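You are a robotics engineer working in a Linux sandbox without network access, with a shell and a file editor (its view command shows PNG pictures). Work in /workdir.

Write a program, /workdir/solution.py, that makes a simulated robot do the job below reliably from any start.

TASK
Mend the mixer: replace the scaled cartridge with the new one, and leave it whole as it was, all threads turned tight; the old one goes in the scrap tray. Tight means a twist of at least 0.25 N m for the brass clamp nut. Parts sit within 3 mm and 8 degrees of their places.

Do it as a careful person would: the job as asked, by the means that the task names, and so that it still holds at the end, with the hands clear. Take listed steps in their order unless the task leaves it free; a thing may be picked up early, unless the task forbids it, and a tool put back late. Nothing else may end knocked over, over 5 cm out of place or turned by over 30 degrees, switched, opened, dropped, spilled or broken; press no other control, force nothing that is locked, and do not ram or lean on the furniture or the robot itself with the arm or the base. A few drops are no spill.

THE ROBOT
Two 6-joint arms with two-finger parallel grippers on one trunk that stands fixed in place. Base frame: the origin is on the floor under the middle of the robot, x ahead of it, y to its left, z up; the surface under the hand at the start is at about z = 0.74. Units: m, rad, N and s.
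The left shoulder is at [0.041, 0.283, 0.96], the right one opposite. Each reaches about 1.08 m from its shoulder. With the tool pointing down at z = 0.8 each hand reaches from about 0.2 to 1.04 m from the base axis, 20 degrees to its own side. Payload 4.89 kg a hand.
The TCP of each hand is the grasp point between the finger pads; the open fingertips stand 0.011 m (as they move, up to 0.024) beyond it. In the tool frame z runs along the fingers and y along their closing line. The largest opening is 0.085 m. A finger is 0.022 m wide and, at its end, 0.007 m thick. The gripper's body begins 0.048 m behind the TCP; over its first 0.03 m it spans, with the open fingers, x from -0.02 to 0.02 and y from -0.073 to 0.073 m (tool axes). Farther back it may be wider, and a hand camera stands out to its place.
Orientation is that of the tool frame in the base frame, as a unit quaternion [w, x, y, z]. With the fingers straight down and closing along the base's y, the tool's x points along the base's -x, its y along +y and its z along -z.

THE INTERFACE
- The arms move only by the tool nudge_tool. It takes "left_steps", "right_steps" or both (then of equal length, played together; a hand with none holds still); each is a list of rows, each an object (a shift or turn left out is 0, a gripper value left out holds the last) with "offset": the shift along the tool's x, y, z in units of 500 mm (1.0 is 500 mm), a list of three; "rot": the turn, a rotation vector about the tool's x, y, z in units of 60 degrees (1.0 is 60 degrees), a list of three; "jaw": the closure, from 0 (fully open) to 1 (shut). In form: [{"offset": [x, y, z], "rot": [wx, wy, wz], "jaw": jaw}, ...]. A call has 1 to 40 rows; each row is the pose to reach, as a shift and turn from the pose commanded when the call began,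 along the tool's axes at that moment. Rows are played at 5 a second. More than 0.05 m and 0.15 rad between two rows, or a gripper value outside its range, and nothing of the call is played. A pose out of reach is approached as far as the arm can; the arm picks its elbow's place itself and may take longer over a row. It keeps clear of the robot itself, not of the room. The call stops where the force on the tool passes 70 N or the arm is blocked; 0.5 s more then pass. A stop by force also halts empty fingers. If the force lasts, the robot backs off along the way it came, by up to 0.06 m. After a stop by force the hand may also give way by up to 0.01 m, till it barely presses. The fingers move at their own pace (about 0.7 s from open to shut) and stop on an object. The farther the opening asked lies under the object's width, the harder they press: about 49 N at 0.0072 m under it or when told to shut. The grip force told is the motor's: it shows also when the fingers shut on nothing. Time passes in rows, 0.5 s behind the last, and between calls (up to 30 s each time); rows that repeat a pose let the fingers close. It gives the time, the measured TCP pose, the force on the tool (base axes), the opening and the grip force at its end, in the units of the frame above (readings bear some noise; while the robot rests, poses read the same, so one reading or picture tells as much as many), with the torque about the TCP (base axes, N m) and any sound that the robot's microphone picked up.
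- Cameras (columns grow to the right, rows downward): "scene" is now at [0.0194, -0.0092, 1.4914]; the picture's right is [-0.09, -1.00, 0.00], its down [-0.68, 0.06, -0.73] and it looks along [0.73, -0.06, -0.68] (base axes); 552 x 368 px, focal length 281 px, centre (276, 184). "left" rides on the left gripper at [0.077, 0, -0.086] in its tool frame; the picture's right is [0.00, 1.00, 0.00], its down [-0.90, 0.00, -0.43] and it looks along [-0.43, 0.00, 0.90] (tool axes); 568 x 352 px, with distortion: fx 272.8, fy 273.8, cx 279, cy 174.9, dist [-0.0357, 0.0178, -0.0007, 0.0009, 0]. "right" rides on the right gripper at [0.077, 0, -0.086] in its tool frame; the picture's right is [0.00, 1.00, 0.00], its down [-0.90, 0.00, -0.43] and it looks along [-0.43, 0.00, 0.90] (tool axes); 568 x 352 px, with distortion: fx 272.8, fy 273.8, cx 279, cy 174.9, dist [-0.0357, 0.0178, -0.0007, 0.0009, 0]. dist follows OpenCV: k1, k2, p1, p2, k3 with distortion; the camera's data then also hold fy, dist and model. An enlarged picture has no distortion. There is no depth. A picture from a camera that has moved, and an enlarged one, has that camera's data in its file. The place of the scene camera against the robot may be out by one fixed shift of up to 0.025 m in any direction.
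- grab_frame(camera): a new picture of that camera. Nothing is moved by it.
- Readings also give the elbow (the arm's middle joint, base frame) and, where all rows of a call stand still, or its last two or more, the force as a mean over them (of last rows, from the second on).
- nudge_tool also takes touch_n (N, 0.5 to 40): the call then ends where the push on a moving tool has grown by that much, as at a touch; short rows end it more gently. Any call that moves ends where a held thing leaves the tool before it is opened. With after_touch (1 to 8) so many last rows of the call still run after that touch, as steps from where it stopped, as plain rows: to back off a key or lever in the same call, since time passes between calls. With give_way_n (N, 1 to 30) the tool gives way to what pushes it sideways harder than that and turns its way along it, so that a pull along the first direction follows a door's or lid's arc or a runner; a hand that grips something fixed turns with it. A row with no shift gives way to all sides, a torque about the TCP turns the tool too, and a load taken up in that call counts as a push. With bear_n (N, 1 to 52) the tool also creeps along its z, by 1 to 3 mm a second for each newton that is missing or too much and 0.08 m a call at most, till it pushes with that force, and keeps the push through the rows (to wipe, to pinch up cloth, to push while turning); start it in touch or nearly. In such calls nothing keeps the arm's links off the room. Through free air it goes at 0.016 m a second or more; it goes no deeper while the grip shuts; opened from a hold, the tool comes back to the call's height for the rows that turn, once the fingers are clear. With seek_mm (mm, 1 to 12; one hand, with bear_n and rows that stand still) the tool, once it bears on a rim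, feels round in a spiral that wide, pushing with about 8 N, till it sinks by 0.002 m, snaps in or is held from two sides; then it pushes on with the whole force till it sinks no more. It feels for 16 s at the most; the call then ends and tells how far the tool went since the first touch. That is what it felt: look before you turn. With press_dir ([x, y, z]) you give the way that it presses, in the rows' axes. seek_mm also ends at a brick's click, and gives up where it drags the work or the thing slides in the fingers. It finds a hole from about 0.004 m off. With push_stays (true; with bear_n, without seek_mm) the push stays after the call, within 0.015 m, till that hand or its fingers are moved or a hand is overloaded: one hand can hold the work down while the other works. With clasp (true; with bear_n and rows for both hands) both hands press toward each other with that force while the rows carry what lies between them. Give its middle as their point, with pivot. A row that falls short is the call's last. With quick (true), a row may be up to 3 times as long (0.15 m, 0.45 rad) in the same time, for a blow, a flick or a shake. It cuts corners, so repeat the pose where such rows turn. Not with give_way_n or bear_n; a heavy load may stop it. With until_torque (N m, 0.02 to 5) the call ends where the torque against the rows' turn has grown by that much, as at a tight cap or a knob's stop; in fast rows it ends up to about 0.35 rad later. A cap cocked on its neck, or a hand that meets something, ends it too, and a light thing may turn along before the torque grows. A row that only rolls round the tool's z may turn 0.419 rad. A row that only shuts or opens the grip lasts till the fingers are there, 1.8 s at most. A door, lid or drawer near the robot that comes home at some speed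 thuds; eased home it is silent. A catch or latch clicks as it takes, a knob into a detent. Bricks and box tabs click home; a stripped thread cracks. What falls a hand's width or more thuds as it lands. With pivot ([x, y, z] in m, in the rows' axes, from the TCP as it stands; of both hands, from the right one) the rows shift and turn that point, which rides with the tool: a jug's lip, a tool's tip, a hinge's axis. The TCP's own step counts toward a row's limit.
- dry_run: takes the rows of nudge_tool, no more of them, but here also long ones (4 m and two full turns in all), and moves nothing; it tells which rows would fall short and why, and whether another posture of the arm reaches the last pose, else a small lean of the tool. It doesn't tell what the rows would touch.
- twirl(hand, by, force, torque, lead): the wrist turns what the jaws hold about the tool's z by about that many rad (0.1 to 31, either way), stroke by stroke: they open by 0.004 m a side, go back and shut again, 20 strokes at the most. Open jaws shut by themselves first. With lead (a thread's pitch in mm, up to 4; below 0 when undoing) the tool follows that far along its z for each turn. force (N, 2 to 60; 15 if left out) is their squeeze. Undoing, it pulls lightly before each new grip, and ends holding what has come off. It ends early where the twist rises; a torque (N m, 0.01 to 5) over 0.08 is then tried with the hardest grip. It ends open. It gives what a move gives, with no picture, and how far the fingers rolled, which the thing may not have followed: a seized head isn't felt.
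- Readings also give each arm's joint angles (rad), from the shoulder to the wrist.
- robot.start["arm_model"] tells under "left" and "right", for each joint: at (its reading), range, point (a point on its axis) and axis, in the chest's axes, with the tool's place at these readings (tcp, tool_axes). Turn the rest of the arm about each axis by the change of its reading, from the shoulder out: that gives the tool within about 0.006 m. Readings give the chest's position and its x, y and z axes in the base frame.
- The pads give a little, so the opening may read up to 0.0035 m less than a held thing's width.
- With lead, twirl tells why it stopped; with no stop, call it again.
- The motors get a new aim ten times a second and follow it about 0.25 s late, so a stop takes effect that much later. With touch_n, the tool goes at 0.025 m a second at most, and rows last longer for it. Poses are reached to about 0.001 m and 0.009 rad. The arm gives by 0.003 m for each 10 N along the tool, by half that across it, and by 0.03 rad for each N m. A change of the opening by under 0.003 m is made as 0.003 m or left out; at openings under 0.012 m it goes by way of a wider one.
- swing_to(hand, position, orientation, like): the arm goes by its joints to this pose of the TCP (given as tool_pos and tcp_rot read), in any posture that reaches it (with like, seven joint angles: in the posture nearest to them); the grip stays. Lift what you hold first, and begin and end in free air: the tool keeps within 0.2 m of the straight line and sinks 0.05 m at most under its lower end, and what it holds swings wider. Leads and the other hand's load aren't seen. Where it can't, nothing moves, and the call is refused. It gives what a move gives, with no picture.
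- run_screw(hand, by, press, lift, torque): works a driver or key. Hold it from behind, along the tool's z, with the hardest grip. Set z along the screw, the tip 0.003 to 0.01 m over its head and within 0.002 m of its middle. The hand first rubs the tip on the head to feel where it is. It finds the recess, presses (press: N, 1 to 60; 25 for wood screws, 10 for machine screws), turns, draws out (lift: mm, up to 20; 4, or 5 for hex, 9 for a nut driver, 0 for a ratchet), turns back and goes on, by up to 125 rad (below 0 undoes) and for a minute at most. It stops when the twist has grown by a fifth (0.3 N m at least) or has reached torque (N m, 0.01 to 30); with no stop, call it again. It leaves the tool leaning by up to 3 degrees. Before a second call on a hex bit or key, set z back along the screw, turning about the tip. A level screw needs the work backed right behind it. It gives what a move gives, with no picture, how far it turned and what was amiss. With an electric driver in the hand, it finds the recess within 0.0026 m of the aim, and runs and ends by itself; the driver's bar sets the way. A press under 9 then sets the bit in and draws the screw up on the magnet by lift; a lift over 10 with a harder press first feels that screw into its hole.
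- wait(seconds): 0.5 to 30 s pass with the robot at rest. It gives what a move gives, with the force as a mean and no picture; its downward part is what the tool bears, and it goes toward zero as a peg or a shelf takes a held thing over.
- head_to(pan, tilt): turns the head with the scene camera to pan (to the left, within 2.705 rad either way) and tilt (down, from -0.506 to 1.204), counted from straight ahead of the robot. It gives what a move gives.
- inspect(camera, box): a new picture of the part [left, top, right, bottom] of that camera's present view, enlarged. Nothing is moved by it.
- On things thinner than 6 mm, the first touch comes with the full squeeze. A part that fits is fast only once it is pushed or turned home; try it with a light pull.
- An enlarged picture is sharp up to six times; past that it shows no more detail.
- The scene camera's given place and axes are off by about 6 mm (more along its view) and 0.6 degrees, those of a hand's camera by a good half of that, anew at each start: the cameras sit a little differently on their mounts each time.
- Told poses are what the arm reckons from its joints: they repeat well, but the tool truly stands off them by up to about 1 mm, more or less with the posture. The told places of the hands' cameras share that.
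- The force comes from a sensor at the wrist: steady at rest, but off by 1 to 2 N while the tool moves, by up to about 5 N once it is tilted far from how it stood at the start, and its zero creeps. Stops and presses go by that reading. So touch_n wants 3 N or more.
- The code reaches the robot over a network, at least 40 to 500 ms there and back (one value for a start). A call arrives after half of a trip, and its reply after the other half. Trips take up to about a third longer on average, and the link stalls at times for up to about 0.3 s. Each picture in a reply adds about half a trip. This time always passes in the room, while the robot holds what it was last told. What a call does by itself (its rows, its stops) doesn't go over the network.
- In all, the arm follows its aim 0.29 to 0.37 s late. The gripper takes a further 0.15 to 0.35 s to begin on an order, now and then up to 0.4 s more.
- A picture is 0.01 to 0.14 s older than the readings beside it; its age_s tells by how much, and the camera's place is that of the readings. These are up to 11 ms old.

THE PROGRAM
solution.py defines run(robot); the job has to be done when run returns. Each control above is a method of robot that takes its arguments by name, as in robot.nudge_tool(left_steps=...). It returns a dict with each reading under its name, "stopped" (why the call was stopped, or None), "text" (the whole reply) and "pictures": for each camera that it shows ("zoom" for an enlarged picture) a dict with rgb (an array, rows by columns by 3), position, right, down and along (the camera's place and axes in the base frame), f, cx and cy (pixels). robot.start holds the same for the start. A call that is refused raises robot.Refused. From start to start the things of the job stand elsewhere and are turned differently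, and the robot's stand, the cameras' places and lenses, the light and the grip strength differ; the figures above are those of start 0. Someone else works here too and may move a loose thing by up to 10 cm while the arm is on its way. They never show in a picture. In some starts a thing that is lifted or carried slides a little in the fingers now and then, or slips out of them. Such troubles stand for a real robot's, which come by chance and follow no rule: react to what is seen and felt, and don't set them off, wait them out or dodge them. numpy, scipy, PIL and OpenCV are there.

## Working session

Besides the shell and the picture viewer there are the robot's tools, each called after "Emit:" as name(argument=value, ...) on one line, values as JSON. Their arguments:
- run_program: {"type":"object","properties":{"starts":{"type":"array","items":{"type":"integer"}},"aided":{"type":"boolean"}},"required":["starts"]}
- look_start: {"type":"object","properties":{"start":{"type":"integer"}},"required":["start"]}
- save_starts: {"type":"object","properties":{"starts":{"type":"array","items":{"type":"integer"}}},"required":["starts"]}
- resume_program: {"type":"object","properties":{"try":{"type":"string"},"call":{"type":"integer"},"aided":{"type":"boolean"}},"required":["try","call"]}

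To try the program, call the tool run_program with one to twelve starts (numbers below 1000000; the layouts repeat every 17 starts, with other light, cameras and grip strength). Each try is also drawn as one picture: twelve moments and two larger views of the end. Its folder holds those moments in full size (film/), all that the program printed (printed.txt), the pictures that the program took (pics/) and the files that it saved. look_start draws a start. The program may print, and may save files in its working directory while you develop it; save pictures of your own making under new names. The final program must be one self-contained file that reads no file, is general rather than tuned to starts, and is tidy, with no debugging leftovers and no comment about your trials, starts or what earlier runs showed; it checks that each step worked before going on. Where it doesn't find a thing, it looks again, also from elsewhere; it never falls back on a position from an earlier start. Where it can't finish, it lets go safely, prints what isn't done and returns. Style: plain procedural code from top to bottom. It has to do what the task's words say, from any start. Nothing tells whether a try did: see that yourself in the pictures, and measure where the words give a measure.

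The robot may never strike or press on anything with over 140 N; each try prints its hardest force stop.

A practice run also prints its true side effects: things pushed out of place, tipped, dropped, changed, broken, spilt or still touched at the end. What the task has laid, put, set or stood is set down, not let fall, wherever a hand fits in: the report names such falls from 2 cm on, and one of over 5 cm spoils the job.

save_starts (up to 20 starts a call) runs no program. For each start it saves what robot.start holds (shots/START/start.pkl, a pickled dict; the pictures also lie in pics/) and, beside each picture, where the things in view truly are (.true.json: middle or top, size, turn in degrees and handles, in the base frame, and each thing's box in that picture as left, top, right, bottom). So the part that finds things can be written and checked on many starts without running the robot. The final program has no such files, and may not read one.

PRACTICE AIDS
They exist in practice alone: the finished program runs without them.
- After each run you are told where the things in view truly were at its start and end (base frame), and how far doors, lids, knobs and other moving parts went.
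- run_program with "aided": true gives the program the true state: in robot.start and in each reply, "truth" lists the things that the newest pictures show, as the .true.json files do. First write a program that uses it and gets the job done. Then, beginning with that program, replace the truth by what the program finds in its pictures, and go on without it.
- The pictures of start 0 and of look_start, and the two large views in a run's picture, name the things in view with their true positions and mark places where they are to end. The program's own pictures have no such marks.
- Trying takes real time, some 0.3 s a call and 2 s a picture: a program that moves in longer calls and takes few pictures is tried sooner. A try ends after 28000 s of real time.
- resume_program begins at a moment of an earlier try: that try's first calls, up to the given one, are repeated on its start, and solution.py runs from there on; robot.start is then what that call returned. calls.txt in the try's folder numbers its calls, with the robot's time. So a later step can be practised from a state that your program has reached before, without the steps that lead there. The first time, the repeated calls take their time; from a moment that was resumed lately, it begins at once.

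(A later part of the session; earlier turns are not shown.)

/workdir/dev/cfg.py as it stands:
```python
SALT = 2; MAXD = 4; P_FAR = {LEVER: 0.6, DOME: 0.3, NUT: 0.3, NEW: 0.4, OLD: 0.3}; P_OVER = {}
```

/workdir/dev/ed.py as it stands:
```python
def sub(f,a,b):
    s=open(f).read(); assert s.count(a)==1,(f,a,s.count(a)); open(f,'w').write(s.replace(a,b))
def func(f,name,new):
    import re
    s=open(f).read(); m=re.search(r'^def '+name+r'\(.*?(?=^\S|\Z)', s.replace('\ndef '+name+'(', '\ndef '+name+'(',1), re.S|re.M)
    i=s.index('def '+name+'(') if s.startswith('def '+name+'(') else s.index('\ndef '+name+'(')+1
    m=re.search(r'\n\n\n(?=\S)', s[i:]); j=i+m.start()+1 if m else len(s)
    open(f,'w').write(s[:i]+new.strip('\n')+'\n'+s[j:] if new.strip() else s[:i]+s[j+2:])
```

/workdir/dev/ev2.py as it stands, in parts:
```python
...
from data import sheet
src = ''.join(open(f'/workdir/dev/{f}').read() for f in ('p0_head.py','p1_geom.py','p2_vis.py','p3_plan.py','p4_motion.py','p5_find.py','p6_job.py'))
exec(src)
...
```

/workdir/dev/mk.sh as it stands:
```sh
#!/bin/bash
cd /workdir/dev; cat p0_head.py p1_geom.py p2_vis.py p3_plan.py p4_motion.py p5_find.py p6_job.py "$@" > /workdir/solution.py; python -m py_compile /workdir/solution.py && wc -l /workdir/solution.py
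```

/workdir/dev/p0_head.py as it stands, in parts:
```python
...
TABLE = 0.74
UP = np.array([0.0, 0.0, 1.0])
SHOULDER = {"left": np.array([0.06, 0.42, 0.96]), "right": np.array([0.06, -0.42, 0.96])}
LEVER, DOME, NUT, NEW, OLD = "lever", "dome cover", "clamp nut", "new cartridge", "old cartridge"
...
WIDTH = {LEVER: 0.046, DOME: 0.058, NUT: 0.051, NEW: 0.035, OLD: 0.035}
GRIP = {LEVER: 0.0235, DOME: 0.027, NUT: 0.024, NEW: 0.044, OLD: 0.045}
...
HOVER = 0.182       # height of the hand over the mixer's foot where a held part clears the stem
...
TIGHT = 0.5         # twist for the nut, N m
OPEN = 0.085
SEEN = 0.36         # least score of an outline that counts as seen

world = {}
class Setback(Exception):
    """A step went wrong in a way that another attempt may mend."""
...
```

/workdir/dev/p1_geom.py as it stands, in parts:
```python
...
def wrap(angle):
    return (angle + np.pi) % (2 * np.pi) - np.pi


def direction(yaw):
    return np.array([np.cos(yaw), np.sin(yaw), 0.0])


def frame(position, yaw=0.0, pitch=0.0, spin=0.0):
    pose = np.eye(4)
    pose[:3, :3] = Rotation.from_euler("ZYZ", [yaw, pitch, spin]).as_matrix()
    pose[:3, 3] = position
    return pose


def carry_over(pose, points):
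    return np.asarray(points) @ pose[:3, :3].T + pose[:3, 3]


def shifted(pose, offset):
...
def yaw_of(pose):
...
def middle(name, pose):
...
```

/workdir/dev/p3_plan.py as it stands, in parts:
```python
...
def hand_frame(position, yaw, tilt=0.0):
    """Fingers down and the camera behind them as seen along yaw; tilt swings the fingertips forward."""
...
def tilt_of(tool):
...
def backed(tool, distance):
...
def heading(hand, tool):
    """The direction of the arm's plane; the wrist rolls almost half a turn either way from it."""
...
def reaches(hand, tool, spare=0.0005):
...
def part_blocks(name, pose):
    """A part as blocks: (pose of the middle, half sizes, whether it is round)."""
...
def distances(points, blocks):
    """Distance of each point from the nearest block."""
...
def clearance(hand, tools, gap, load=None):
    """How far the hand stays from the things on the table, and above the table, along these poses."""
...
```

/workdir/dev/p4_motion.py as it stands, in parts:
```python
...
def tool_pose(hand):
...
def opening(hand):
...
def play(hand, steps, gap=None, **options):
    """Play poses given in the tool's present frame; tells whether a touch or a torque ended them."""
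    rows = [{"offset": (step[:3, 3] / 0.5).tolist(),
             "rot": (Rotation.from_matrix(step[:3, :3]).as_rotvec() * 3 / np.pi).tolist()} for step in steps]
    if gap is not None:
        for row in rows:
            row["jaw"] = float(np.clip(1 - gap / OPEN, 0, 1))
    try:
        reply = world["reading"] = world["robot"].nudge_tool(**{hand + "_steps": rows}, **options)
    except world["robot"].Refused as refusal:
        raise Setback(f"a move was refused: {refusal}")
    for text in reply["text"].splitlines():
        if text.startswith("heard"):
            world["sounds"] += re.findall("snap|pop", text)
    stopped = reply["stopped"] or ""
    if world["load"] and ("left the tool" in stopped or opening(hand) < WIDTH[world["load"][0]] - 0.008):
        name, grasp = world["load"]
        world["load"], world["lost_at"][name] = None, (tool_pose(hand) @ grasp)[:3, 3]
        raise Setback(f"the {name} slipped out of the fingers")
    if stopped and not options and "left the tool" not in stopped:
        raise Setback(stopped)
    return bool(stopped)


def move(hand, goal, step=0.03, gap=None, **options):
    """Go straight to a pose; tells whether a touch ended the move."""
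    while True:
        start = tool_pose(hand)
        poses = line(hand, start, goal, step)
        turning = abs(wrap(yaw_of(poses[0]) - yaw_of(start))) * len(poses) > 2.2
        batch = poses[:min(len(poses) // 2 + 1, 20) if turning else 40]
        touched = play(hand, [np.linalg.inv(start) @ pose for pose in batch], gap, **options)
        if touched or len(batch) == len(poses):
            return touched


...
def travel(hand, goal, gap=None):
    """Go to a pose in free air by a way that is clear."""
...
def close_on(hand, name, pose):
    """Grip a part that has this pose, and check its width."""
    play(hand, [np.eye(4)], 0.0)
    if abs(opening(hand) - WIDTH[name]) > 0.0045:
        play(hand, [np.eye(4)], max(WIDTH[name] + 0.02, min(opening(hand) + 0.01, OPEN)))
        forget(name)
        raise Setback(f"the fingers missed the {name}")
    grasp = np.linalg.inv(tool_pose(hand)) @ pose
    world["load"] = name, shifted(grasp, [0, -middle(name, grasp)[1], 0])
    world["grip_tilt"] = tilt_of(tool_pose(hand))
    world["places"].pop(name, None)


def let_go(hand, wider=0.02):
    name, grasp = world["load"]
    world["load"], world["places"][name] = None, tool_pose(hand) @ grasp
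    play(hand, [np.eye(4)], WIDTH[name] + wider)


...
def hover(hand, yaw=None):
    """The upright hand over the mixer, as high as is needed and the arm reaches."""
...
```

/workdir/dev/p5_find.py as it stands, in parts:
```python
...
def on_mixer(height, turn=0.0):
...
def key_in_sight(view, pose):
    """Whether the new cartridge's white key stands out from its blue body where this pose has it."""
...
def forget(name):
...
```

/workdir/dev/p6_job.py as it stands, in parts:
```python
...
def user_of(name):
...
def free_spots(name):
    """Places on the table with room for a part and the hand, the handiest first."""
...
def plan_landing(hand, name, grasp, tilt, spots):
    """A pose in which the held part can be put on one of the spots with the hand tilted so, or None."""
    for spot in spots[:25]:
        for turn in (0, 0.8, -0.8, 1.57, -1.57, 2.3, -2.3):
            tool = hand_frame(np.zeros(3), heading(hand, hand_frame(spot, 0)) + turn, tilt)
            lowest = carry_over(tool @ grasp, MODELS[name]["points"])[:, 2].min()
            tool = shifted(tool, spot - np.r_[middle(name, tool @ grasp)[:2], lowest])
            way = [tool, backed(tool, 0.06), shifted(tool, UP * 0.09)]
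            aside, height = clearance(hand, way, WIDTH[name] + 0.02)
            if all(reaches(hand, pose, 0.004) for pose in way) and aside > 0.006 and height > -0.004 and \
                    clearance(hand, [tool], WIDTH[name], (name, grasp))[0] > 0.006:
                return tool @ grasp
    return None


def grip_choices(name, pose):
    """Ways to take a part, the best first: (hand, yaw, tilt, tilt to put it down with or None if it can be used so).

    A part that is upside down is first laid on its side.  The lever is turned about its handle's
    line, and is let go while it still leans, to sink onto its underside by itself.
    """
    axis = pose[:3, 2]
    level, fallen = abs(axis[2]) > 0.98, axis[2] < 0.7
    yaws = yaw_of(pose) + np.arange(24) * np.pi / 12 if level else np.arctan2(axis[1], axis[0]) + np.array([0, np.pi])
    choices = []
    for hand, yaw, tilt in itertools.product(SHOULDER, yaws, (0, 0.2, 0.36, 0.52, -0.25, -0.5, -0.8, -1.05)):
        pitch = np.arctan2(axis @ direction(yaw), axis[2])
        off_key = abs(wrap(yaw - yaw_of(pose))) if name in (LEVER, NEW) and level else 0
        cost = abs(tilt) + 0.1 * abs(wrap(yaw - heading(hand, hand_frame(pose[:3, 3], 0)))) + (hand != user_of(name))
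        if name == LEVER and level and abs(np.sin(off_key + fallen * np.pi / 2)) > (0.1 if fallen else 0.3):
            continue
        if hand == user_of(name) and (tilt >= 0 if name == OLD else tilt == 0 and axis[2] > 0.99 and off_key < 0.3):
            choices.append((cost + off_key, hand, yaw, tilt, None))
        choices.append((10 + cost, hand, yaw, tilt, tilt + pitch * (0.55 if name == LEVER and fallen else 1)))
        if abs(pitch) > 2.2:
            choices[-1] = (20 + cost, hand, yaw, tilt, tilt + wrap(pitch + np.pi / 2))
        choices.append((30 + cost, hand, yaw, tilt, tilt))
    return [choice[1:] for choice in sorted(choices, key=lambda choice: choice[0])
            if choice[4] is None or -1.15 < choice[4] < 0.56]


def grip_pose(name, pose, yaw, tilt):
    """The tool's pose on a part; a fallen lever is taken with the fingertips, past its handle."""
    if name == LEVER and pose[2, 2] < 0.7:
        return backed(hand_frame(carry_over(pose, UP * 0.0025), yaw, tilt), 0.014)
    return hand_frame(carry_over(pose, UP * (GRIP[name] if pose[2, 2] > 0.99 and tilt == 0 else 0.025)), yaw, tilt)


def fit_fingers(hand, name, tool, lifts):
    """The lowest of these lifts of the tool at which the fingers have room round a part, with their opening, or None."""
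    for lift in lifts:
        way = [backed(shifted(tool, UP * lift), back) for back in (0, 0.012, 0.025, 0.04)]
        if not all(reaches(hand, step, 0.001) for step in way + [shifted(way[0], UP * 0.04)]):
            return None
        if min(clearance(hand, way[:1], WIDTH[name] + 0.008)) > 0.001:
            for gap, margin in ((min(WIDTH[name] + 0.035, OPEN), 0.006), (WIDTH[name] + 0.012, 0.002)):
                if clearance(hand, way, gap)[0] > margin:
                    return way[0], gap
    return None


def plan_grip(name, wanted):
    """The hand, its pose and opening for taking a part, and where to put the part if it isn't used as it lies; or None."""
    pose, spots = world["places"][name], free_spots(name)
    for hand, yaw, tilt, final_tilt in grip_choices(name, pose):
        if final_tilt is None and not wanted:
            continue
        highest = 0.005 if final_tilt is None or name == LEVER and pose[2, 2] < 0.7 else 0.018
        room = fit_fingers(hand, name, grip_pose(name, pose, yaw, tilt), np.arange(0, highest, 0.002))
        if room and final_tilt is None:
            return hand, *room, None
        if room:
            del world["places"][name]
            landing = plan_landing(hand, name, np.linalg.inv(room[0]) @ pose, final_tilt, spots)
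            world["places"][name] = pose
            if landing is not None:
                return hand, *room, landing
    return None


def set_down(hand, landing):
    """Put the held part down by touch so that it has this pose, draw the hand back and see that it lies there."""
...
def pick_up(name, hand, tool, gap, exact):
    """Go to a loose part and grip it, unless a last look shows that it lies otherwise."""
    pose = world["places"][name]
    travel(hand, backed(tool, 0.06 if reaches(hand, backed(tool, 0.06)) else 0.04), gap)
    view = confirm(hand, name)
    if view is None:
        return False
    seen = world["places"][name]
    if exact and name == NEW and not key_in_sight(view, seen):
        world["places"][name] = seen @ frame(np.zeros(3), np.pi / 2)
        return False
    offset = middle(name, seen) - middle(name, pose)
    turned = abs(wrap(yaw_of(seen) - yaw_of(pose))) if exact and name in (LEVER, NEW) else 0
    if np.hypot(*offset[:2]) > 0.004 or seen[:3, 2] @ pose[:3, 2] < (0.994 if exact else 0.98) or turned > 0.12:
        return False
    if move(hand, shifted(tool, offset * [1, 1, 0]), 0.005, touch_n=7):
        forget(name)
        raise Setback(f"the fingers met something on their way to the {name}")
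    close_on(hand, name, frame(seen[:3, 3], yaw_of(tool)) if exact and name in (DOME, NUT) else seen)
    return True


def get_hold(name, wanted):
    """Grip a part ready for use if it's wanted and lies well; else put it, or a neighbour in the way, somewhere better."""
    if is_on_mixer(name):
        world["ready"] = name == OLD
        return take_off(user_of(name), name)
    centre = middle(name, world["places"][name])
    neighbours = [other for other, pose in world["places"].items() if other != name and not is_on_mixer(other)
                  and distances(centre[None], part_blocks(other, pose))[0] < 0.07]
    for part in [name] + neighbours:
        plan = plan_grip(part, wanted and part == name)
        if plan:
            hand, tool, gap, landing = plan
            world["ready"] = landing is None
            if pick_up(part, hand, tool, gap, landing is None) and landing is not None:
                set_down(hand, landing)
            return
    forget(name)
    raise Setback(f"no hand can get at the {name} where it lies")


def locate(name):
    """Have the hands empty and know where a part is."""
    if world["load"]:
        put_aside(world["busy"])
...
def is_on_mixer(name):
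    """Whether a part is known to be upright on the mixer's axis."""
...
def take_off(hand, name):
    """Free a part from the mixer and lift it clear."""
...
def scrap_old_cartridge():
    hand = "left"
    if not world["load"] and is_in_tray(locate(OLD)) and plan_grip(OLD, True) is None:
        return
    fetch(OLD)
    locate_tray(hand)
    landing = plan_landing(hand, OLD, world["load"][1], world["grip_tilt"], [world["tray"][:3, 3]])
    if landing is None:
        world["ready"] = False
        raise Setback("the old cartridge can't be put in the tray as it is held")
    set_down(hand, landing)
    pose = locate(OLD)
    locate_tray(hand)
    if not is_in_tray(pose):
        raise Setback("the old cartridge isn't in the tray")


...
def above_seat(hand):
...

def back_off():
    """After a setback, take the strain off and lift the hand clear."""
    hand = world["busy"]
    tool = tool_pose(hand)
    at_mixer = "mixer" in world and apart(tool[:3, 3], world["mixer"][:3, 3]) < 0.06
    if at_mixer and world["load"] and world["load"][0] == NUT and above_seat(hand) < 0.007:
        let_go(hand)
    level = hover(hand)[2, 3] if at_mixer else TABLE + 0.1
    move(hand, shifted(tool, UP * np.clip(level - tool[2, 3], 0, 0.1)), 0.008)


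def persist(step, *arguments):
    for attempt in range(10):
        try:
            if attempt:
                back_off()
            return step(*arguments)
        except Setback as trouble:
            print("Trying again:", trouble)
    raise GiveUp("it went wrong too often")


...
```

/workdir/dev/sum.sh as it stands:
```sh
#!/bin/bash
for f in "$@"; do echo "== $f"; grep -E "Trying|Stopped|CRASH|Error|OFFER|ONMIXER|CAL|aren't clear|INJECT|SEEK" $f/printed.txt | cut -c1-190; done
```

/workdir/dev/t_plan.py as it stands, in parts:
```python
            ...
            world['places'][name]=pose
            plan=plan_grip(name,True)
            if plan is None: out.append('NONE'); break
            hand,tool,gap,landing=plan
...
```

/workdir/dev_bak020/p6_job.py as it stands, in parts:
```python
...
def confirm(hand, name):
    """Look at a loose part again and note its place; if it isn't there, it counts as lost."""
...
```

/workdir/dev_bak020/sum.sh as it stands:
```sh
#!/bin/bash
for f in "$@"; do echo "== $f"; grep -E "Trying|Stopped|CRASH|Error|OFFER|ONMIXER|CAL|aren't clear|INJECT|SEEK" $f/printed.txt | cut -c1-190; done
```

```bash
cd /workdir/dev && python - <<'E'
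from ed import *
func('p4_motion.py','close_on','''
def close_on(hand, name, pose, any_width=False):
    """Grip a part that has this pose, and check its width."""
    before = opening(hand)
    play(hand, [np.eye(4)], 0.0)
    if opening(hand) < 0.004 or abs(opening(hand) - WIDTH[name]) > 0.0045 and not any_width:
        play(hand, [np.eye(4)], before)
        forget(name)
        raise Setback(f"the fingers missed the {name}")
    grasp = np.linalg.inv(tool_pose(hand)) @ pose
    world["load"] = name, grasp if any_width else shifted(grasp, [0, -middle(name, grasp)[1], 0])
    world["grip_tilt"], world["grip_width"] = tilt_of(tool_pose(hand)), opening(hand)
    del world["places"][name]
''')
sub('p4_motion.py','''opening(hand) < WIDTH[world["load"][0]] - 0.008):''','''opening(hand) < world["grip_width"] * 0.8 - 0.001):''')
sub('p4_motion.py','''    play(hand, [np.eye(4)], WIDTH[name] + wider)''','''    play(hand, [np.eye(4)], max(WIDTH[name], opening(hand)) + wider)''')
func('p6_job.py','grip_pose','')
func('p6_job.py','grip_choices','''
def proper_grips(name, wanted):
    """Grips across a part's body, the best first: hand, tool pose, width, greatest lift, tilt to put it down with.

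    That tilt is None if the part can be used as it lies.  A part that is upside down is first laid
    on its side.  A fallen lever is taken with the fingertips, past its handle; it is turned about
    the handle's line, and let go while it still leans, to sink onto its underside by itself.
    """
    pose = world["places"][name]
    axis = pose[:3, 2]
    level, fallen_lever = abs(axis[2]) > 0.98, name == LEVER and axis[2] < 0.7
    yaws = yaw_of(pose) + np.arange(24) * np.pi / 12 if level else np.arctan2(axis[1], axis[0]) + np.array([0, np.pi])
    if fallen_lever and abs(pose[2, 1]) < 0.2:
        yaws = yaw_of(pose) + np.array([0.5, -0.5]) * np.pi
    grips = []
    for hand, yaw, tilt in itertools.product(SHOULDER, yaws, (0, 0.2, 0.36, 0.52, -0.25, -0.5, -0.8, -1.05)):
        off_key = abs(wrap(yaw - yaw_of(pose))) if name in (LEVER, NEW) and level else 0
        if name == LEVER and not fallen_lever and abs(np.sin(off_key)) > 0.3:
            continue
        cost = abs(tilt) + 0.1 * abs(wrap(yaw - heading(hand, hand_frame(pose[:3, 3], 0)))) + (hand != user_of(name))
        tool = hand_frame(carry_over(pose, UP * GRIP[name]), yaw, tilt)
        if wanted and hand == user_of(name) and (tilt >= 0 if name == OLD else tilt == 0 and axis[2] > 0.99 and off_key < 0.3):
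            grips.append((cost + off_key, hand, tool, WIDTH[name], 0.005, None))
        tool, lift = hand_frame(middle(name, pose), yaw, tilt), 0.018
        if fallen_lever:
            tool, lift = backed(hand_frame(carry_over(pose, UP * 0.0025), yaw, tilt), 0.014), 0.005
        pitch = np.arctan2(axis @ direction(yaw), axis[2])
        turn = wrap(pitch + np.pi / 2) if abs(pitch) > 2.2 else pitch * (0.55 if fallen_lever else 1)
        for extra, final_tilt in ((10, tilt + turn), (20, tilt)):
            if -1.15 < final_tilt < 0.56:
                grips.append((cost + extra, hand, tool, WIDTH[name], lift, final_tilt))
    return [grip[1:] for grip in sorted(grips, key=lambda grip: grip[0])]


def pinches(name):
    """Any holds on a cramped part's body, handle or stem that may do to bring it into the open."""
    pose = world["places"][name]
    points = [middle(name, pose)] + [carry_over(block, [-reach * half[0], 0, reach * half[2]])
                                     for block, half, _ in part_blocks(name, pose)[1:2] for reach in (0, 0.6)]
    for hand, tilt, point in itertools.product(("right", "left"), (0, 0.35, -0.35, -0.7), points):
        for width, yaw in itertools.product((0.012, 0.03, 0.045, 0.058, 0.07), np.arange(24) * np.pi / 12):
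            yield hand, backed(hand_frame(point, yaw, tilt), 0.008), width, 0.011, tilt
''')
func('p6_job.py','fit_fingers','''
def fit_fingers(hand, tool, width, greatest_lift):
    """The tool, lifted as little as gives the fingers room round a part, and their opening; or None."""
    for lift in np.arange(0, greatest_lift, 0.002):
        grip = shifted(tool, UP * lift)
        if min(clearance(hand, [grip], width + 0.008)) < 0.001:
            continue
        way = [backed(grip, back) for back in (0, 0.012, 0.025, 0.04)]
        if not all(reaches(hand, step, 0.001) for step in way + [shifted(grip, UP * 0.04)]):
            return None
        for gap, margin in ((min(width + 0.035, OPEN), 0.006), (width + 0.012, 0.002)):
            if clearance(hand, way, gap)[0] > margin:
                return grip, gap
    return None
''')
func('p6_job.py','plan_grip','''
def plan_grip(name, grips):
    """The first of these grips that has room: hand, tool pose, opening, and where the part is put if it isn't used; or None."""
    pose, spots = world["places"][name], free_spots(name)
    for hand, tool, width, greatest_lift, final_tilt in grips:
        room = fit_fingers(hand, tool, width, greatest_lift)
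        if room and final_tilt is None:
            return hand, *room, None
        if room:
            del world["places"][name]
            landing = plan_landing(hand, name, np.linalg.inv(room[0]) @ pose, final_tilt, spots)
            world["places"][name] = pose
            if landing is not None:
                return hand, *room, landing
    return None
''')
func('p6_job.py','get_hold','''
def get_hold(name, wanted):
    """Grip a part ready for use if it's wanted and lies well; else put it, or a neighbour in the way, somewhere better."""
    if is_on_mixer(name):
        world["ready"] = name == OLD
        return take_off(user_of(name), name)
    centre = middle(name, world["places"][name])
    neighbours = [other for other, pose in world["places"].items() if other not in (name, OLD) and not is_on_mixer(other)
                  and distances(centre[None], part_blocks(other, pose))[0] < 0.07]
    for part, pinched in [(part, False) for part in [name] + neighbours] + [(name, True)]:
        plan = plan_grip(part, pinches(part) if pinched else proper_grips(part, wanted and part == name))
        if plan:
            hand, tool, gap, landing = plan
            world["ready"] = landing is None
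            pose = approach(hand, part, tool, gap)
            if pose is not None:
                close_on(hand, part, pose, pinched)
                if not world["ready"]:
                    set_down(hand, landing)
            return
    forget(name)
    raise Setback(f"no hand can get at the {name} where it lies")
''')
func('p6_job.py','pick_up','''
def approach(hand, name, tool, gap):
    """Put the open fingers round a loose part and give its pose; None if a last look shows that it lies otherwise."""
    pose, exact = world["places"][name], world["ready"]
    travel(hand, backed(tool, 0.06 if reaches(hand, backed(tool, 0.06)) else 0.04), gap)
    view = confirm(hand, name)
    if view is None:
        return None
    seen = world["places"][name]
    if exact and name == NEW and not key_in_sight(view, seen):
        world["places"][name] = seen @ frame(np.zeros(3), np.pi / 2)
        return None
    offset = middle(name, seen) - middle(name, pose)
    turned = abs(wrap(yaw_of(seen) - yaw_of(pose))) if exact and name in (LEVER, NEW) else 0
    if np.hypot(*offset[:2]) > 0.004 or seen[:3, 2] @ pose[:3, 2] < (0.994 if exact else 0.98) or turned > 0.12:
        return None
    if move(hand, shifted(tool, offset * [1, 1, 0]), 0.005, touch_n=7):
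        forget(name)
        raise Setback(f"the fingers met something on their way to the {name}")
    return frame(seen[:3, 3], yaw_of(tool)) if exact and name in (DOME, NUT) else seen
''')
sub('p6_job.py','plan_grip(OLD, True) is None','not plan_grip(OLD, proper_grips(OLD, True))')
sub('p6_job.py','''    for spot in spots[:25]:
        for turn in (0, 0.8, -0.8, 1.57, -1.57, 2.3, -2.3):''','''    upright = (hand_frame(np.zeros(3), 0, tilt) @ grasp)[2, 2] > 0.7
    for spot in spots[:25]:
        for turn in (0, 0.8, -0.8, 1.57, -1.57, 2.3, -2.3)[0 if upright else 1:]:''')
sub('t_plan.py','''            plan=plan_grip(name,True)
''','''            plan=plan_grip(name,proper_grips(name,True))
            if plan is None: plan=plan_grip(name,pinches(name)); out.append('P')
''')
E
python t_plan.py lever "dome cover" "clamp nut" "new cartridge" | sed 's/(0s)//g'
```

```text
[0.75 0.01 0.74]
lever [ 0.7  -0.25  0.74] 90>r40>use 158>P>r158>P>r158>P>r158>P>r158>P>r158(1s) 90>r40>use 0>use 158>P>r158>P>r158>P>r158>P>r158>P>r158(1s) 90>r40>use 90>r41>use 90>r40>use
lever [ 0.55 -0.15  0.74] 158>P>r158>P>r158>P>r158>P>r158>P>r158(1s) 158>P>r158>P>r158>P>r158>P>r158>P>r158(1s) 175>r90>r41>use 175>r90>r40>use 90>r40>use 175>r90>r41>use 158>P>r158>P>r158>P>r158>P>r158>P>r158(1s) 90>r40>use
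lever [ 0.85 -0.35  0.74] 175>r90>r41>use 90>r40>use 175>r90>r40>use 0>use 158>P>r158>P>r158>P>r158>P>r158>P>r158(1s) 90>r40>use 0>use 90>r40>use
lever [0.5  0.15 0.74] 175>r90>r40>use 0>use 0>use 158>P>r158>P>r158>P>r158>P>r158>P>r158(1s) 158>P>r158>P>r158>P>r158>P>r158>P>r158(1s) 175>r90>r40>use 175>r90>r40>use 0>use
lever [ 0.75 -0.05  0.76] 158>P>r158>P>r158>P>r158>P>r158>P>r158(1s) 90>r41>use 158>P>r158>P>r158>P>r158>P>r158>P>r158(1s) 175>P>r175>r90>r41>use 175>P>r175>r90>r40>use
lever [ 0.67 -0.04  0.74] 175>r90>r40>use 158>P>r158>P>r158>P>r158>P>r158>P>r158(1s) 90>P>r90>r40>use 175>P>r175>r90>r40>use 0>P>r0>use(1s) 0>P>r0>use(1s)
dome cover [ 0.7  -0.25  0.74] 90>r90>r0>use 23>r0>use 90>r0>use 90>r0>use 90>r0>use 90>r0>use 23>r0>use 90>r0>use
dome cover [ 0.55 -0.15  0.74] 23>r0>use 23>r0>use 158>r90>r0>use 158>r90>r0>use 90>r0>use 23>r0>use 158>r90>r0>use 158>r90>r0>use
dome cover [ 0.85 -0.35  0.74] 90>r0>use 90>r0>use 23>r0>use 158>r90>r0>use 158>r90>r0>use 90>r90>r0>use 23>r0>use 90>r0>use
dome cover [0.5  0.15 0.74] 90>r0>use 158>r90>r0>use 90>r0>use 23>r0>use 90>r0>use 90>r0>use 158>r90>r0>use 23>r0>use
dome cover [ 0.75 -0.05  0.76] 90>r0>use 90>P>r90>r0>use
dome cover [ 0.67 -0.04  0.74] 90>r0>use 90>r90>r0>use 23>P>r23>use 23>P>r23>use(1s) 158>r90>r0>use 23>r0>use 23>r0>use
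clamp nut [ 0.7  -0.25  0.74] 158>r90>r0>use 158>r158>r90>r0>use 158>r90>r0>use 90>r90>r0>use 180>r90>r0>use 158>r90>r0>use 23>r0>use 23>r23>use(1s)
clamp nut [ 0.55 -0.15  0.74] 158>r90>r0>use 158>r90>r0>use 158>P>r158>r90>r0>use(1s) 23>r0>use 23>r0>use 158>P>r158>r90>r0>use(1s) 23>r0>use 90>P>r90>r0>use(1s)
clamp nut [ 0.85 -0.35  0.74] 158>r90>r0>use 23>r0>use 158>r90>r0>use 90>r0>use 90>r0>use 90>r0>use 158>r90>r0>use 23>r0>use
clamp nut [0.5  0.15 0.74] 23>r0>use 158>r90>r0>use 158>r90>r0>use 90>r0>use 180>r90>r0>use 90>r0>use 90>r0>use 90>r0>use
clamp nut [ 0.75 -0.05  0.76] 90>r90>r0>use 158>P>r158>r90>r0>use 23>P>r23>use 158>P>r158>r90>r0>use
clamp nut [ 0.67 -0.04  0.74] 90>r0>use 90>P>r90>r0>use 23>P>r23>use 23>P>r23>use 90>P>r90>r0>use 90>P>r90>r0>use 90>r0>use 23>r23>use
new cartridge [ 0.7  -0.25  0.74] 72>r0>use 72>r0>use 90>r90>r0>use 90>r90>r0>use 90>r0>use 90>r90>r0>use 72>r0>use 72>r0>use
new cartridge [ 0.55 -0.15  0.74] 72>r0>use 0>use 90>r0>use 90>r0>use 72>r0>use 72>r0>use 72>r0>use 90>r0>use
new cartridge [ 0.85 -0.35  0.74] 0>use 90>r90>r0>use 90>r0>use 72>r0>use 72>r0>use 0>use 0>use 72>r0>use
new cartridge [0.5  0.15 0.74] 0>use 0>use 0>use 90>r0>use 72>r0>use 72>r0>use 72>r0>use 72>r0>use
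new cartridge [ 0.75 -0.05  0.76] 0>r0>use 72>P>r72>r0>use 72>r0>use 72>P>r72>r0>use 90>r90>r0>use 90>P>r90>r0>use 90>P>r90>r0>use
new cartridge [ 0.67 -0.04  0.74] 0>use 72>r0>use 90>P>r90>r0>use(1s) 72>P>r72>r0>use
```

```bash
cd /workdir/dev && python - <<'E'
from ed import *
sub('p4_motion.py','''    if world["load"] and ("left the tool" in stopped or opening(hand) < world["grip_width"] * 0.8 - 0.001):
        name, grasp = world["load"]
        world["load"], world["lost_at"][name] = None, (tool_pose(hand) @ grasp)[:3, 3]
        raise Setback(f"the {name} slipped out of the fingers")
''','''    if world["load"] and ("left the tool" in stopped or opening(hand) < EMPTY):
        raise Setback(note_slip(hand))
''')
sub('p4_motion.py','''def move(hand, goal, step''','''def is_at_mixer(hand):
    offset = tool_pose(hand)[:3, 3] - on_mixer(HOVER)[:3, 3]
    return np.hypot(*offset[:2]) < 0.06 and offset[2] < -0.002


def note_slip(hand):
    """Feel whether a part that slipped is gone or hangs by an end; at the mixer it is left there."""
    name, grasp = world["load"]
    world["load"], world["ready"], world["lost_at"][name] = None, False, (tool_pose(hand) @ grasp)[:3, 3]
    play(hand, [np.eye(4)], 0.0)
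    if opening(hand) > EMPTY and is_at_mixer(hand):
        play(hand, [np.eye(4)], opening(hand) + 0.02)
    elif opening(hand) > EMPTY:
        world["load"] = name, grasp
        return f"the {name} shifted in the fingers"
    return f"the {name} slipped out of the fingers"


def move(hand, goal, step''')
sub('p4_motion.py','if opening(hand) < 0.004 or abs','if opening(hand) < EMPTY or abs')
sub('p4_motion.py','''world["grip_tilt"], world["grip_width"] = tilt_of(tool_pose(hand)), opening(hand)''','''world["grip_tilt"] = tilt_of(tool_pose(hand))''')
sub('p0_head.py','''OPEN = 0.085
''','''OPEN = 0.085        # widest opening of the fingers
EMPTY = 0.004       # opening below which they hold nothing
''')
func('p6_job.py','back_off','''
def back_off():
    """After a setback, take the strain off and lift the hand clear."""
    hand = world["busy"]
    level = TABLE + 0.1
    if "mixer" in world and is_at_mixer(hand):
        level = hover(hand)[2, 3]
        if world["load"] and world["load"][0] == NUT and above_seat(hand) < 0.007:
            let_go(hand)
    move(hand, shifted(tool_pose(hand), UP * np.clip(level - tool_pose(hand)[2, 3], 0, 0.1)), 0.008)
''')
sub('p6_job.py','''tool, lift = hand_frame(middle(name, pose), yaw, tilt), 0.018''','''tool, lift = hand_frame(carry_over(pose, UP * (0.024 if axis[2] > -0.5 else 0.014)), yaw, tilt), 0.018''')
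E
python t_plan.py "clamp nut" "new cartridge" | sed 's/(0s)//g' | cut -c1-170; ./mk.sh dbg.py inj.py cfg.py
```

```text
[0.75 0.01 0.74]
clamp nut [ 0.7  -0.25  0.74] 23>r0>use 23>r0>use 180>r90>r0>use 23>r0>use 90>r0>use 90>r0>use 23>r0>use 158>r90>r0>use
clamp nut [ 0.55 -0.15  0.74] 90>r0>use 90>r0>use 90>r0>use 158>r90>r0>use 23>r0>use 158>r90>r0>use 158>r90>r0>use 90>r0>use
clamp nut [ 0.85 -0.35  0.74] 23>r0>use 23>r0>use 158>r90>r0>use 180>r90>r0>use 23>r0>use 23>r0>use 90>r90>r0>use 90>r0>use
clamp nut [0.5  0.15 0.74] 23>r0>use 158>r90>r0>use 90>r0>use 23>r0>use 23>r0>use 158>r90>r0>use 158>r90>r0>use 158>r90>r0>use
clamp nut [ 0.75 -0.05  0.76] 158>P>r158>r90>r0>use 90>P>r90>r0>use 90>P>r90>r0>use
clamp nut [ 0.67 -0.04  0.74] 23>P>r23>use 23>r0>use 158>r158>r90>r0>use 158>P>r158>r90>r0>use 90>P>r90>r0>use 158>P>r158>r90>r0>use 90>r0>use 158>P>r158>r90>r0>use
new cartridge [ 0.7  -0.25  0.74] 0>use 72>r0>use 90>r0>use 72>r0>use 0>use 72>r0>use 72>r0>use 90>r0>use
new cartridge [ 0.55 -0.15  0.74] 0>use 90>r0>use 0>use 90>r0>use 72>r0>use 90>r0>use 90>r0>use 90>r0>use
new cartridge [ 0.85 -0.35  0.74] 90>r0>use 90>r0>use 72>r0>use 72>r0>use 90>r90>r90>r90>r90>r90 0>use 72>r0>use 90>r0>use
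new cartridge [0.5  0.15 0.74] 0>use 0>use 72>r0>use 90>r0>use 72>r0>use 90>r0>use 90>r0>use 90>r0>use
new cartridge [ 0.75 -0.05  0.76] 72>r0>use 90>P>r90>r0>use 72>P>r72>r0>use 90>P>r90>r0>use 90>P>r90>r0>use 0>r0>use
new cartridge [ 0.67 -0.04  0.74] 72>r0>use 0>use 90>r90>r0>use 72>r72>r0>use 72>P>r72>r0>use(1s) 72>P>r72>r0>use
1450 /workdir/solution.py
```

Emit:
run_program(starts=[15,18,19,23,24,25,26,27,28,29,30,31], aided=true)

```text
start 15: the program ran to its end; ended at 392 s after 233 calls; force stops 0; side effects: mixer old was dropped, not set down; picture: runs/021_start15/film.png
truly, at the start (base frame, m): new cartridge middle [0.735, -0.067, 0.773], turned 84.0 degrees; dome cover middle [0.65, -0.09, 0.841], turned -90.0 degrees; tap lever middle [0.618, -0.09, 0.881], turned -90.0 degrees; scrap tray top [0.607, 0.146, 0.744], turned -79.0 degrees; scrap tray middle [0.607, 0.146, 0.751], turned -79.0 degrees
truly, at the end (base frame, m): new cartridge middle [0.735, -0.067, 0.773], turned 84.0 degrees; brass clamp nut middle [0.638, -0.42, 0.756], turned -119.0 degrees; dome cover middle [0.488, -0.209, 0.761], turned -80.0 degrees; tap lever middle [0.607, -0.299, 0.759], turned -91.0 degrees; scaled cartridge middle [0.464, 0.124, 0.758], turned 36.0 degrees; scrap tray top [0.607, 0.146, 0.744], turned -79.0 degrees; scrap tray middle [0.607, 0.146, 0.751], turned -79.0 degrees

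start 18: the program ran to its end; ended at 768 s after 438 calls; force stops 0; side effects: none; picture: runs/021_start18/film.png
truly, at the start (base frame, m): new cartridge middle [0.765, -0.23, 0.773], turned 76.0 degrees; dome cover middle [0.7, -0.04, 0.841], turned -90.0 degrees; tap lever middle [0.668, -0.04, 0.881], turned -90.0 degrees; scrap tray top [0.76, 0.235, 0.744], turned -73.0 degrees; scrap tray middle [0.76, 0.235, 0.751], turned -73.0 degrees
truly, at the end (base frame, m): new cartridge middle [0.699, -0.04, 0.851], turned -90.0 degrees; dome cover middle [0.7, -0.04, 0.841], turned 122.0 degrees; tap lever middle [0.668, -0.041, 0.881], turned -89.0 degrees; scaled cartridge middle [0.757, 0.235, 0.777], turned -68.0 degrees; scrap tray top [0.76, 0.235, 0.744], turned -73.0 degrees; scrap tray middle [0.76, 0.235, 0.751], turned -73.0 degrees

start 19: the program ran to its end; ended at 427 s after 249 calls; force stops 0; side effects: none; picture: runs/021_start19/film.png
truly, at the start (base frame, m): new cartridge middle [0.872, 0.048, 0.773], turned 46.0 degrees; dome cover middle [0.75, 0.01, 0.841], turned -90.0 degrees; tap lever middle [0.718, 0.01, 0.881], turned -90.0 degrees; scrap tray top [0.642, 0.274, 0.744], turned -129.0 degrees; scrap tray middle [0.642, 0.274, 0.751], turned -129.0 degrees
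truly, at the end (base frame, m): new cartridge middle [0.872, 0.048, 0.773], turned 46.0 degrees; brass clamp nut middle [0.653, -0.26, 0.756], turned -107.0 degrees; dome cover middle [0.771, -0.198, 0.761], turned -83.0 degrees; tap lever middle [0.672, -0.067, 0.758], turned 104.0 degrees; scaled cartridge middle [0.562, -0.14, 0.773], turned -173.0 degrees; scrap tray top [0.642, 0.274, 0.744], turned -129.0 degrees

start 23: the program ran to its end; ended at 801 s after 507 calls; force stops 0; side effects: none; picture: runs/021_start23/film.png
truly, at the start (base frame, m): new cartridge middle [0.932, -0.151, 0.773], turned 19.0 degrees; dome cover middle [0.85, 0.01, 0.841], turned -90.0 degrees; tap lever middle [0.818, 0.01, 0.881], turned -90.0 degrees; scrap tray top [0.848, 0.192, 0.744], turned -102.0 degrees
truly, at the end (base frame, m): dome cover middle [0.85, 0.01, 0.841], turned -90.0 degrees; tap lever middle [0.818, 0.01, 0.881], turned -91.0 degrees; scaled cartridge middle [0.842, 0.191, 0.777], turned -78.0 degrees; scrap tray top [0.848, 0.192, 0.744], turned -102.0 degrees

start 24: the program ran to its end; ended at 793 s after 464 calls; force stops 0; side effects: none; picture: runs/021_start24/film.png
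truly, at the start (base frame, m): new cartridge middle [0.735, -0.115, 0.773], turned 91.0 degrees; dome cover middle [0.85, 0.01, 0.841], turned -90.0 degrees; tap lever middle [0.818, 0.01, 0.881], turned -90.0 degrees; scrap tray top [0.877, 0.222, 0.744], turned -97.0 degrees; scrap tray middle [0.877, 0.222, 0.751], turned -97.0 degrees
truly, at the end (base frame, m): new cartridge middle [0.849, 0.01, 0.851], turned -90.0 degrees; dome cover middle [0.85, 0.01, 0.841], turned -90.0 degrees; tap lever middle [0.818, 0.013, 0.881], turned -96.0 degrees; scaled cartridge middle [0.872, 0.22, 0.777], turned -76.0 degrees; scrap tray top [0.877, 0.222, 0.744], turned -97.0 degrees

start 25: the program ran to its end; ended at 891 s after 476 calls; force stops 0; side effects: mixer nut was dropped, not set down; mixer lever was dropped, not set down; mixer old was dropped, not set down; picture: runs/021_start25/film.png
truly, at the start (base frame, m): new cartridge middle [0.758, -0.286, 0.773], turned 164.0 degrees; dome cover middle [0.8, -0.09, 0.841], turned -90.0 degrees; tap lever middle [0.768, -0.09, 0.881], turned -90.0 degrees; scrap tray top [0.798, 0.222, 0.744], turned -55.0 degrees; scrap tray middle [0.798, 0.222, 0.751], turned -55.0 degrees
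truly, at the end (base frame, m): new cartridge middle [0.798, -0.09, 0.851], turned -90.0 degrees; dome cover middle [0.8, -0.09, 0.841], turned -90.0 degrees; tap lever middle [0.768, -0.089, 0.881], turned -92.0 degrees; scaled cartridge middle [0.796, 0.217, 0.777], turned -64.0 degrees; scrap tray top [0.798, 0.222, 0.744], turned -55.0 degrees

start 26: the program ran to its end; ended at 985 s after 594 calls; force stops 0; side effects: mixer lever is still touched; picture: runs/021_start26/film.png
truly, at the start (base frame, m): new cartridge middle [0.715, -0.151, 0.773], turned 72.0 degrees; dome cover middle [0.75, 0.01, 0.841], turned -90.0 degrees; tap lever middle [0.718, 0.01, 0.881], turned -90.0 degrees; scrap tray top [0.627, 0.197, 0.744], turned -124.0 degrees; scrap tray middle [0.627, 0.197, 0.751], turned -124.0 degrees
truly, at the end (base frame, m): new cartridge middle [0.748, 0.01, 0.851], turned -90.0 degrees; dome cover middle [0.75, 0.01, 0.841], turned -39.0 degrees; tap lever middle [0.68, -0.232, 0.782], turned -40.0 degrees; scaled cartridge middle [0.629, 0.198, 0.777], turned -78.0 degrees; scrap tray top [0.627, 0.197, 0.744], turned -124.0 degrees; leaflet middle [0.933, 0.017, 0.873], turned -87.0 degrees; scrap tray middle [0.627, 0.197, 0.751], turned -124.0 degrees

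start 27: the program ran to its end; ended at 501 s after 363 calls; force stops 0; side effects: mixer nut on the floor; picture: runs/021_start27/film.png
truly, at the start (base frame, m): new cartridge middle [0.817, -0.264, 0.773], turned -15.0 degrees; dome cover middle [0.8, -0.04, 0.841], turned -90.0 degrees; tap lever middle [0.768, -0.04, 0.881], turned -90.0 degrees; scrap tray top [0.702, 0.153, 0.744], turned -84.0 degrees; scrap tray middle [0.702, 0.153, 0.751], turned -84.0 degrees
truly, at the end (base frame, m): new cartridge middle [0.817, -0.264, 0.773], turned -15.0 degrees; dome cover middle [0.726, -0.364, 0.761], turned -89.0 degrees; tap lever middle [0.661, -0.224, 0.759], turned -101.0 degrees; scaled cartridge middle [0.799, -0.04, 0.851], turned -90.0 degrees; scrap tray top [0.702, 0.153, 0.744], turned -84.0 degrees; scrap tray middle [0.702, 0.153, 0.751], turned -84.0 degrees

start 28: the program ran to its end; ended at 1190 s after 595 calls; force stops 0; side effects: none; picture: runs/021_start28/film.png
truly, at the start (base frame, m): new cartridge middle [0.696, -0.276, 0.773], turned -131.0 degrees; dome cover middle [0.75, -0.09, 0.841], turned -90.0 degrees; tap lever middle [0.718, -0.09, 0.881], turned -90.0 degrees; scrap tray top [0.72, 0.217, 0.744], turned -87.0 degrees; scrap tray middle [0.72, 0.217, 0.751], turned -87.0 degrees
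truly, at the end (base frame, m): new cartridge middle [0.749, -0.09, 0.851], turned -90.0 degrees; dome cover middle [0.75, -0.09, 0.841], turned -154.0 degrees; tap lever middle [0.718, -0.09, 0.881], turned -89.0 degrees; scaled cartridge middle [0.718, 0.217, 0.777], turned -67.0 degrees; scrap tray top [0.72, 0.217, 0.744], turned -87.0 degrees; scrap tray middle [0.72, 0.217, 0.751], turned -87.0 degrees

start 29: the program ran to its end; ended at 747 s after 410 calls; force stops 0; side effects: none; picture: runs/021_start29/film.png
truly, at the start (base frame, m): new cartridge middle [0.739, -0.169, 0.773], turned -18.0 degrees; dome cover middle [0.75, 0.01, 0.841], turned -90.0 degrees; tap lever middle [0.718, 0.01, 0.881], turned -90.0 degrees; scrap tray top [0.741, 0.262, 0.744], turned -66.0 degrees
truly, at the end (base frame, m): new cartridge middle [0.749, 0.01, 0.851], turned -90.0 degrees; dome cover middle [0.75, 0.01, 0.841], turned -90.0 degrees; tap lever middle [0.718, 0.01, 0.881], turned -91.0 degrees; scaled cartridge middle [0.739, 0.259, 0.777], turned -71.0 degrees; scrap tray top [0.741, 0.262, 0.744], turned -66.0 degrees; scrap tray middle [0.741, 0.262, 0.751], turned -66.0 degrees

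start 30: the program ran to its end; ended at 547 s after 299 calls; force stops 0; side effects: none; picture: runs/021_start30/film.png
truly, at the start (base frame, m): new cartridge middle [0.985, -0.091, 0.773], turned 158.0 degrees; dome cover middle [0.85, -0.09, 0.841], turned -90.0 degrees; tap lever middle [0.818, -0.09, 0.881], turned -90.0 degrees; scrap tray top [0.879, 0.154, 0.744], turned -124.0 degrees
truly, at the end (base frame, m): new cartridge middle [0.858, -0.293, 0.773], turned 131.0 degrees; brass clamp nut middle [0.859, -0.535, 0.756], turned -105.0 degrees; dome cover middle [0.691, -0.211, 0.761], turned -83.0 degrees; tap lever middle [0.731, -0.323, 0.759], turned -82.0 degrees; scaled cartridge middle [0.87, 0.152, 0.777], turned -74.0 degrees; scrap tray top [0.879, 0.154, 0.744], turned -124.0 degrees

start 31: the program ran to its end; ended at 784 s after 451 calls; force stops 0; side effects: none; picture: runs/021_start31/film.png
truly, at the start (base frame, m): new cartridge middle [0.809, -0.215, 0.773], turned 140.0 degrees; dome cover middle [0.8, -0.04, 0.841], turned -90.0 degrees; tap lever middle [0.768, -0.04, 0.881], turned -90.0 degrees; scrap tray top [0.894, 0.251, 0.744], turned -86.0 degrees
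truly, at the end (base frame, m): new cartridge middle [0.799, -0.04, 0.851], turned -90.0 degrees; dome cover middle [0.8, -0.04, 0.841], turned -90.0 degrees; tap lever middle [0.768, -0.041, 0.881], turned -89.0 degrees; scaled cartridge middle [0.898, 0.249, 0.777], turned -70.0 degrees; scrap tray top [0.894, 0.251, 0.744], turned -86.0 degrees
```

```bash
cd /workdir; dev/sum.sh runs/021_start{15,19,26,27,30,25,28,24} | grep -v -E "CAL|ONMIXER|OFFER" | cut -c1-130 | sed 's/Trying again: //' | uniq -c | cut -c5-
```

```text
  1 == runs/021_start15
  1      INJECT old cartridge far=True pitch=0.08
  1 the old cartridge slipped out of the fingers
  1      INJECT old cartridge far=True pitch=-0.70
  2 the old cartridge slipped out of the fingers
  7 there is no clear way for the left hand
  1 Stopped, as it went wrong too often. Not done: put the old cartridge in the scrap tray; fit the new cartridge; tighten the clamp n
  1 == runs/021_start19
  1      INJECT lever far=True pitch=-0.37
  1 the lever slipped out of the fingers
  1      INJECT old cartridge far=True pitch=-0.36
  1 the old cartridge slipped out of the fingers
  9 the left hand didn't get to its place
  1 Stopped, as it went wrong too often. Not done: put the old cartridge in the scrap tray; fit the new cartridge; tighten the clamp n
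 10 the left hand didn't get to its place
  1 The hands aren't clear, as it went wrong too often
  1 == runs/021_start26
  1      INJECT lever far=True pitch=-0.42
  1 the lever slipped out of the fingers
  1      INJECT dome cover far=True pitch=0.07
  1 the dome cover slipped out of the fingers
  1      INJECT clamp nut far=True pitch=-0.15
  1 the clamp nut slipped out of the fingers
  1      INJECT new cartridge far=True pitch=-0.40
  1 the new cartridge slipped out of the fingers
  1 something is in the way under the clamp nut
  1 the lever sat badly in the fingers
  9 the lever didn't come down on the table
  1 Stopped, as it went wrong too often. Not done: fit the lever
 10 the lever didn't come down on the table
  1 The hands aren't clear, as it went wrong too often
  1 == runs/021_start27
  1      INJECT clamp nut far=True pitch=-0.56
  1 the clamp nut slipped out of the fingers
  1 Stopped, as the clamp nut isn't to be found. Not done: undo the clamp nut; put the old cartridge in the scrap tray; fit the new ca
  1 == runs/021_start30
  1      INJECT clamp nut far=True pitch=0.00
  1 the clamp nut slipped out of the fingers
  1      INJECT new cartridge far=True pitch=0.00
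  1 the new cartridge slipped out of the fingers
  1 Stopped, as the new cartridge isn't to be found. Not done: fit the new cartridge; tighten the clamp nut; fit the dome cover; fit t
  1 == runs/021_start25
  1      INJECT lever far=True pitch=0.00
  1 the lever slipped out of the fingers
  1      INJECT clamp nut far=True pitch=0.00
  1 the clamp nut slipped out of the fingers
  1      INJECT old cartridge far=True pitch=0.00
  1 the old cartridge slipped out of the fingers
  1      INJECT new cartridge far=True pitch=-0.36
  1 the new cartridge slipped out of the fingers
  1 == runs/021_start28
  1      INJECT lever far=True pitch=0.00
  1 the lever slipped out of the fingers
  1      INJECT dome cover far=True pitch=-0.64
  1 the dome cover slipped out of the fingers
  1 the clamp nut slipped out of the fingers
  1 the old cartridge slipped out of the fingers
  1      INJECT old cartridge far=True pitch=0.00
  1 the old cartridge slipped out of the fingers
  1      INJECT new cartridge far=True pitch=-0.72
  1 the new cartridge slipped out of the fingers
  1 something is in the way under the new cartridge
  1 there is no clear way for the right hand
  2 the lever slipped out of the fingers
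  1 == runs/021_start24
  1      INJECT lever far=True pitch=-0.78
  1 the lever shifted in the fingers
  1      INJECT lever far=True pitch=-0.01
  1 the lever slipped out of the fingers
  1      INJECT clamp nut far=True pitch=0.00
  1 the clamp nut slipped out of the fingers
  1 the new cartridge sat badly in the fingers
  1      INJECT new cartridge far=True pitch=-0.48
  1 the new cartridge slipped out of the fingers
  3 the lever sat badly in the fingers
  1      SEEK
```

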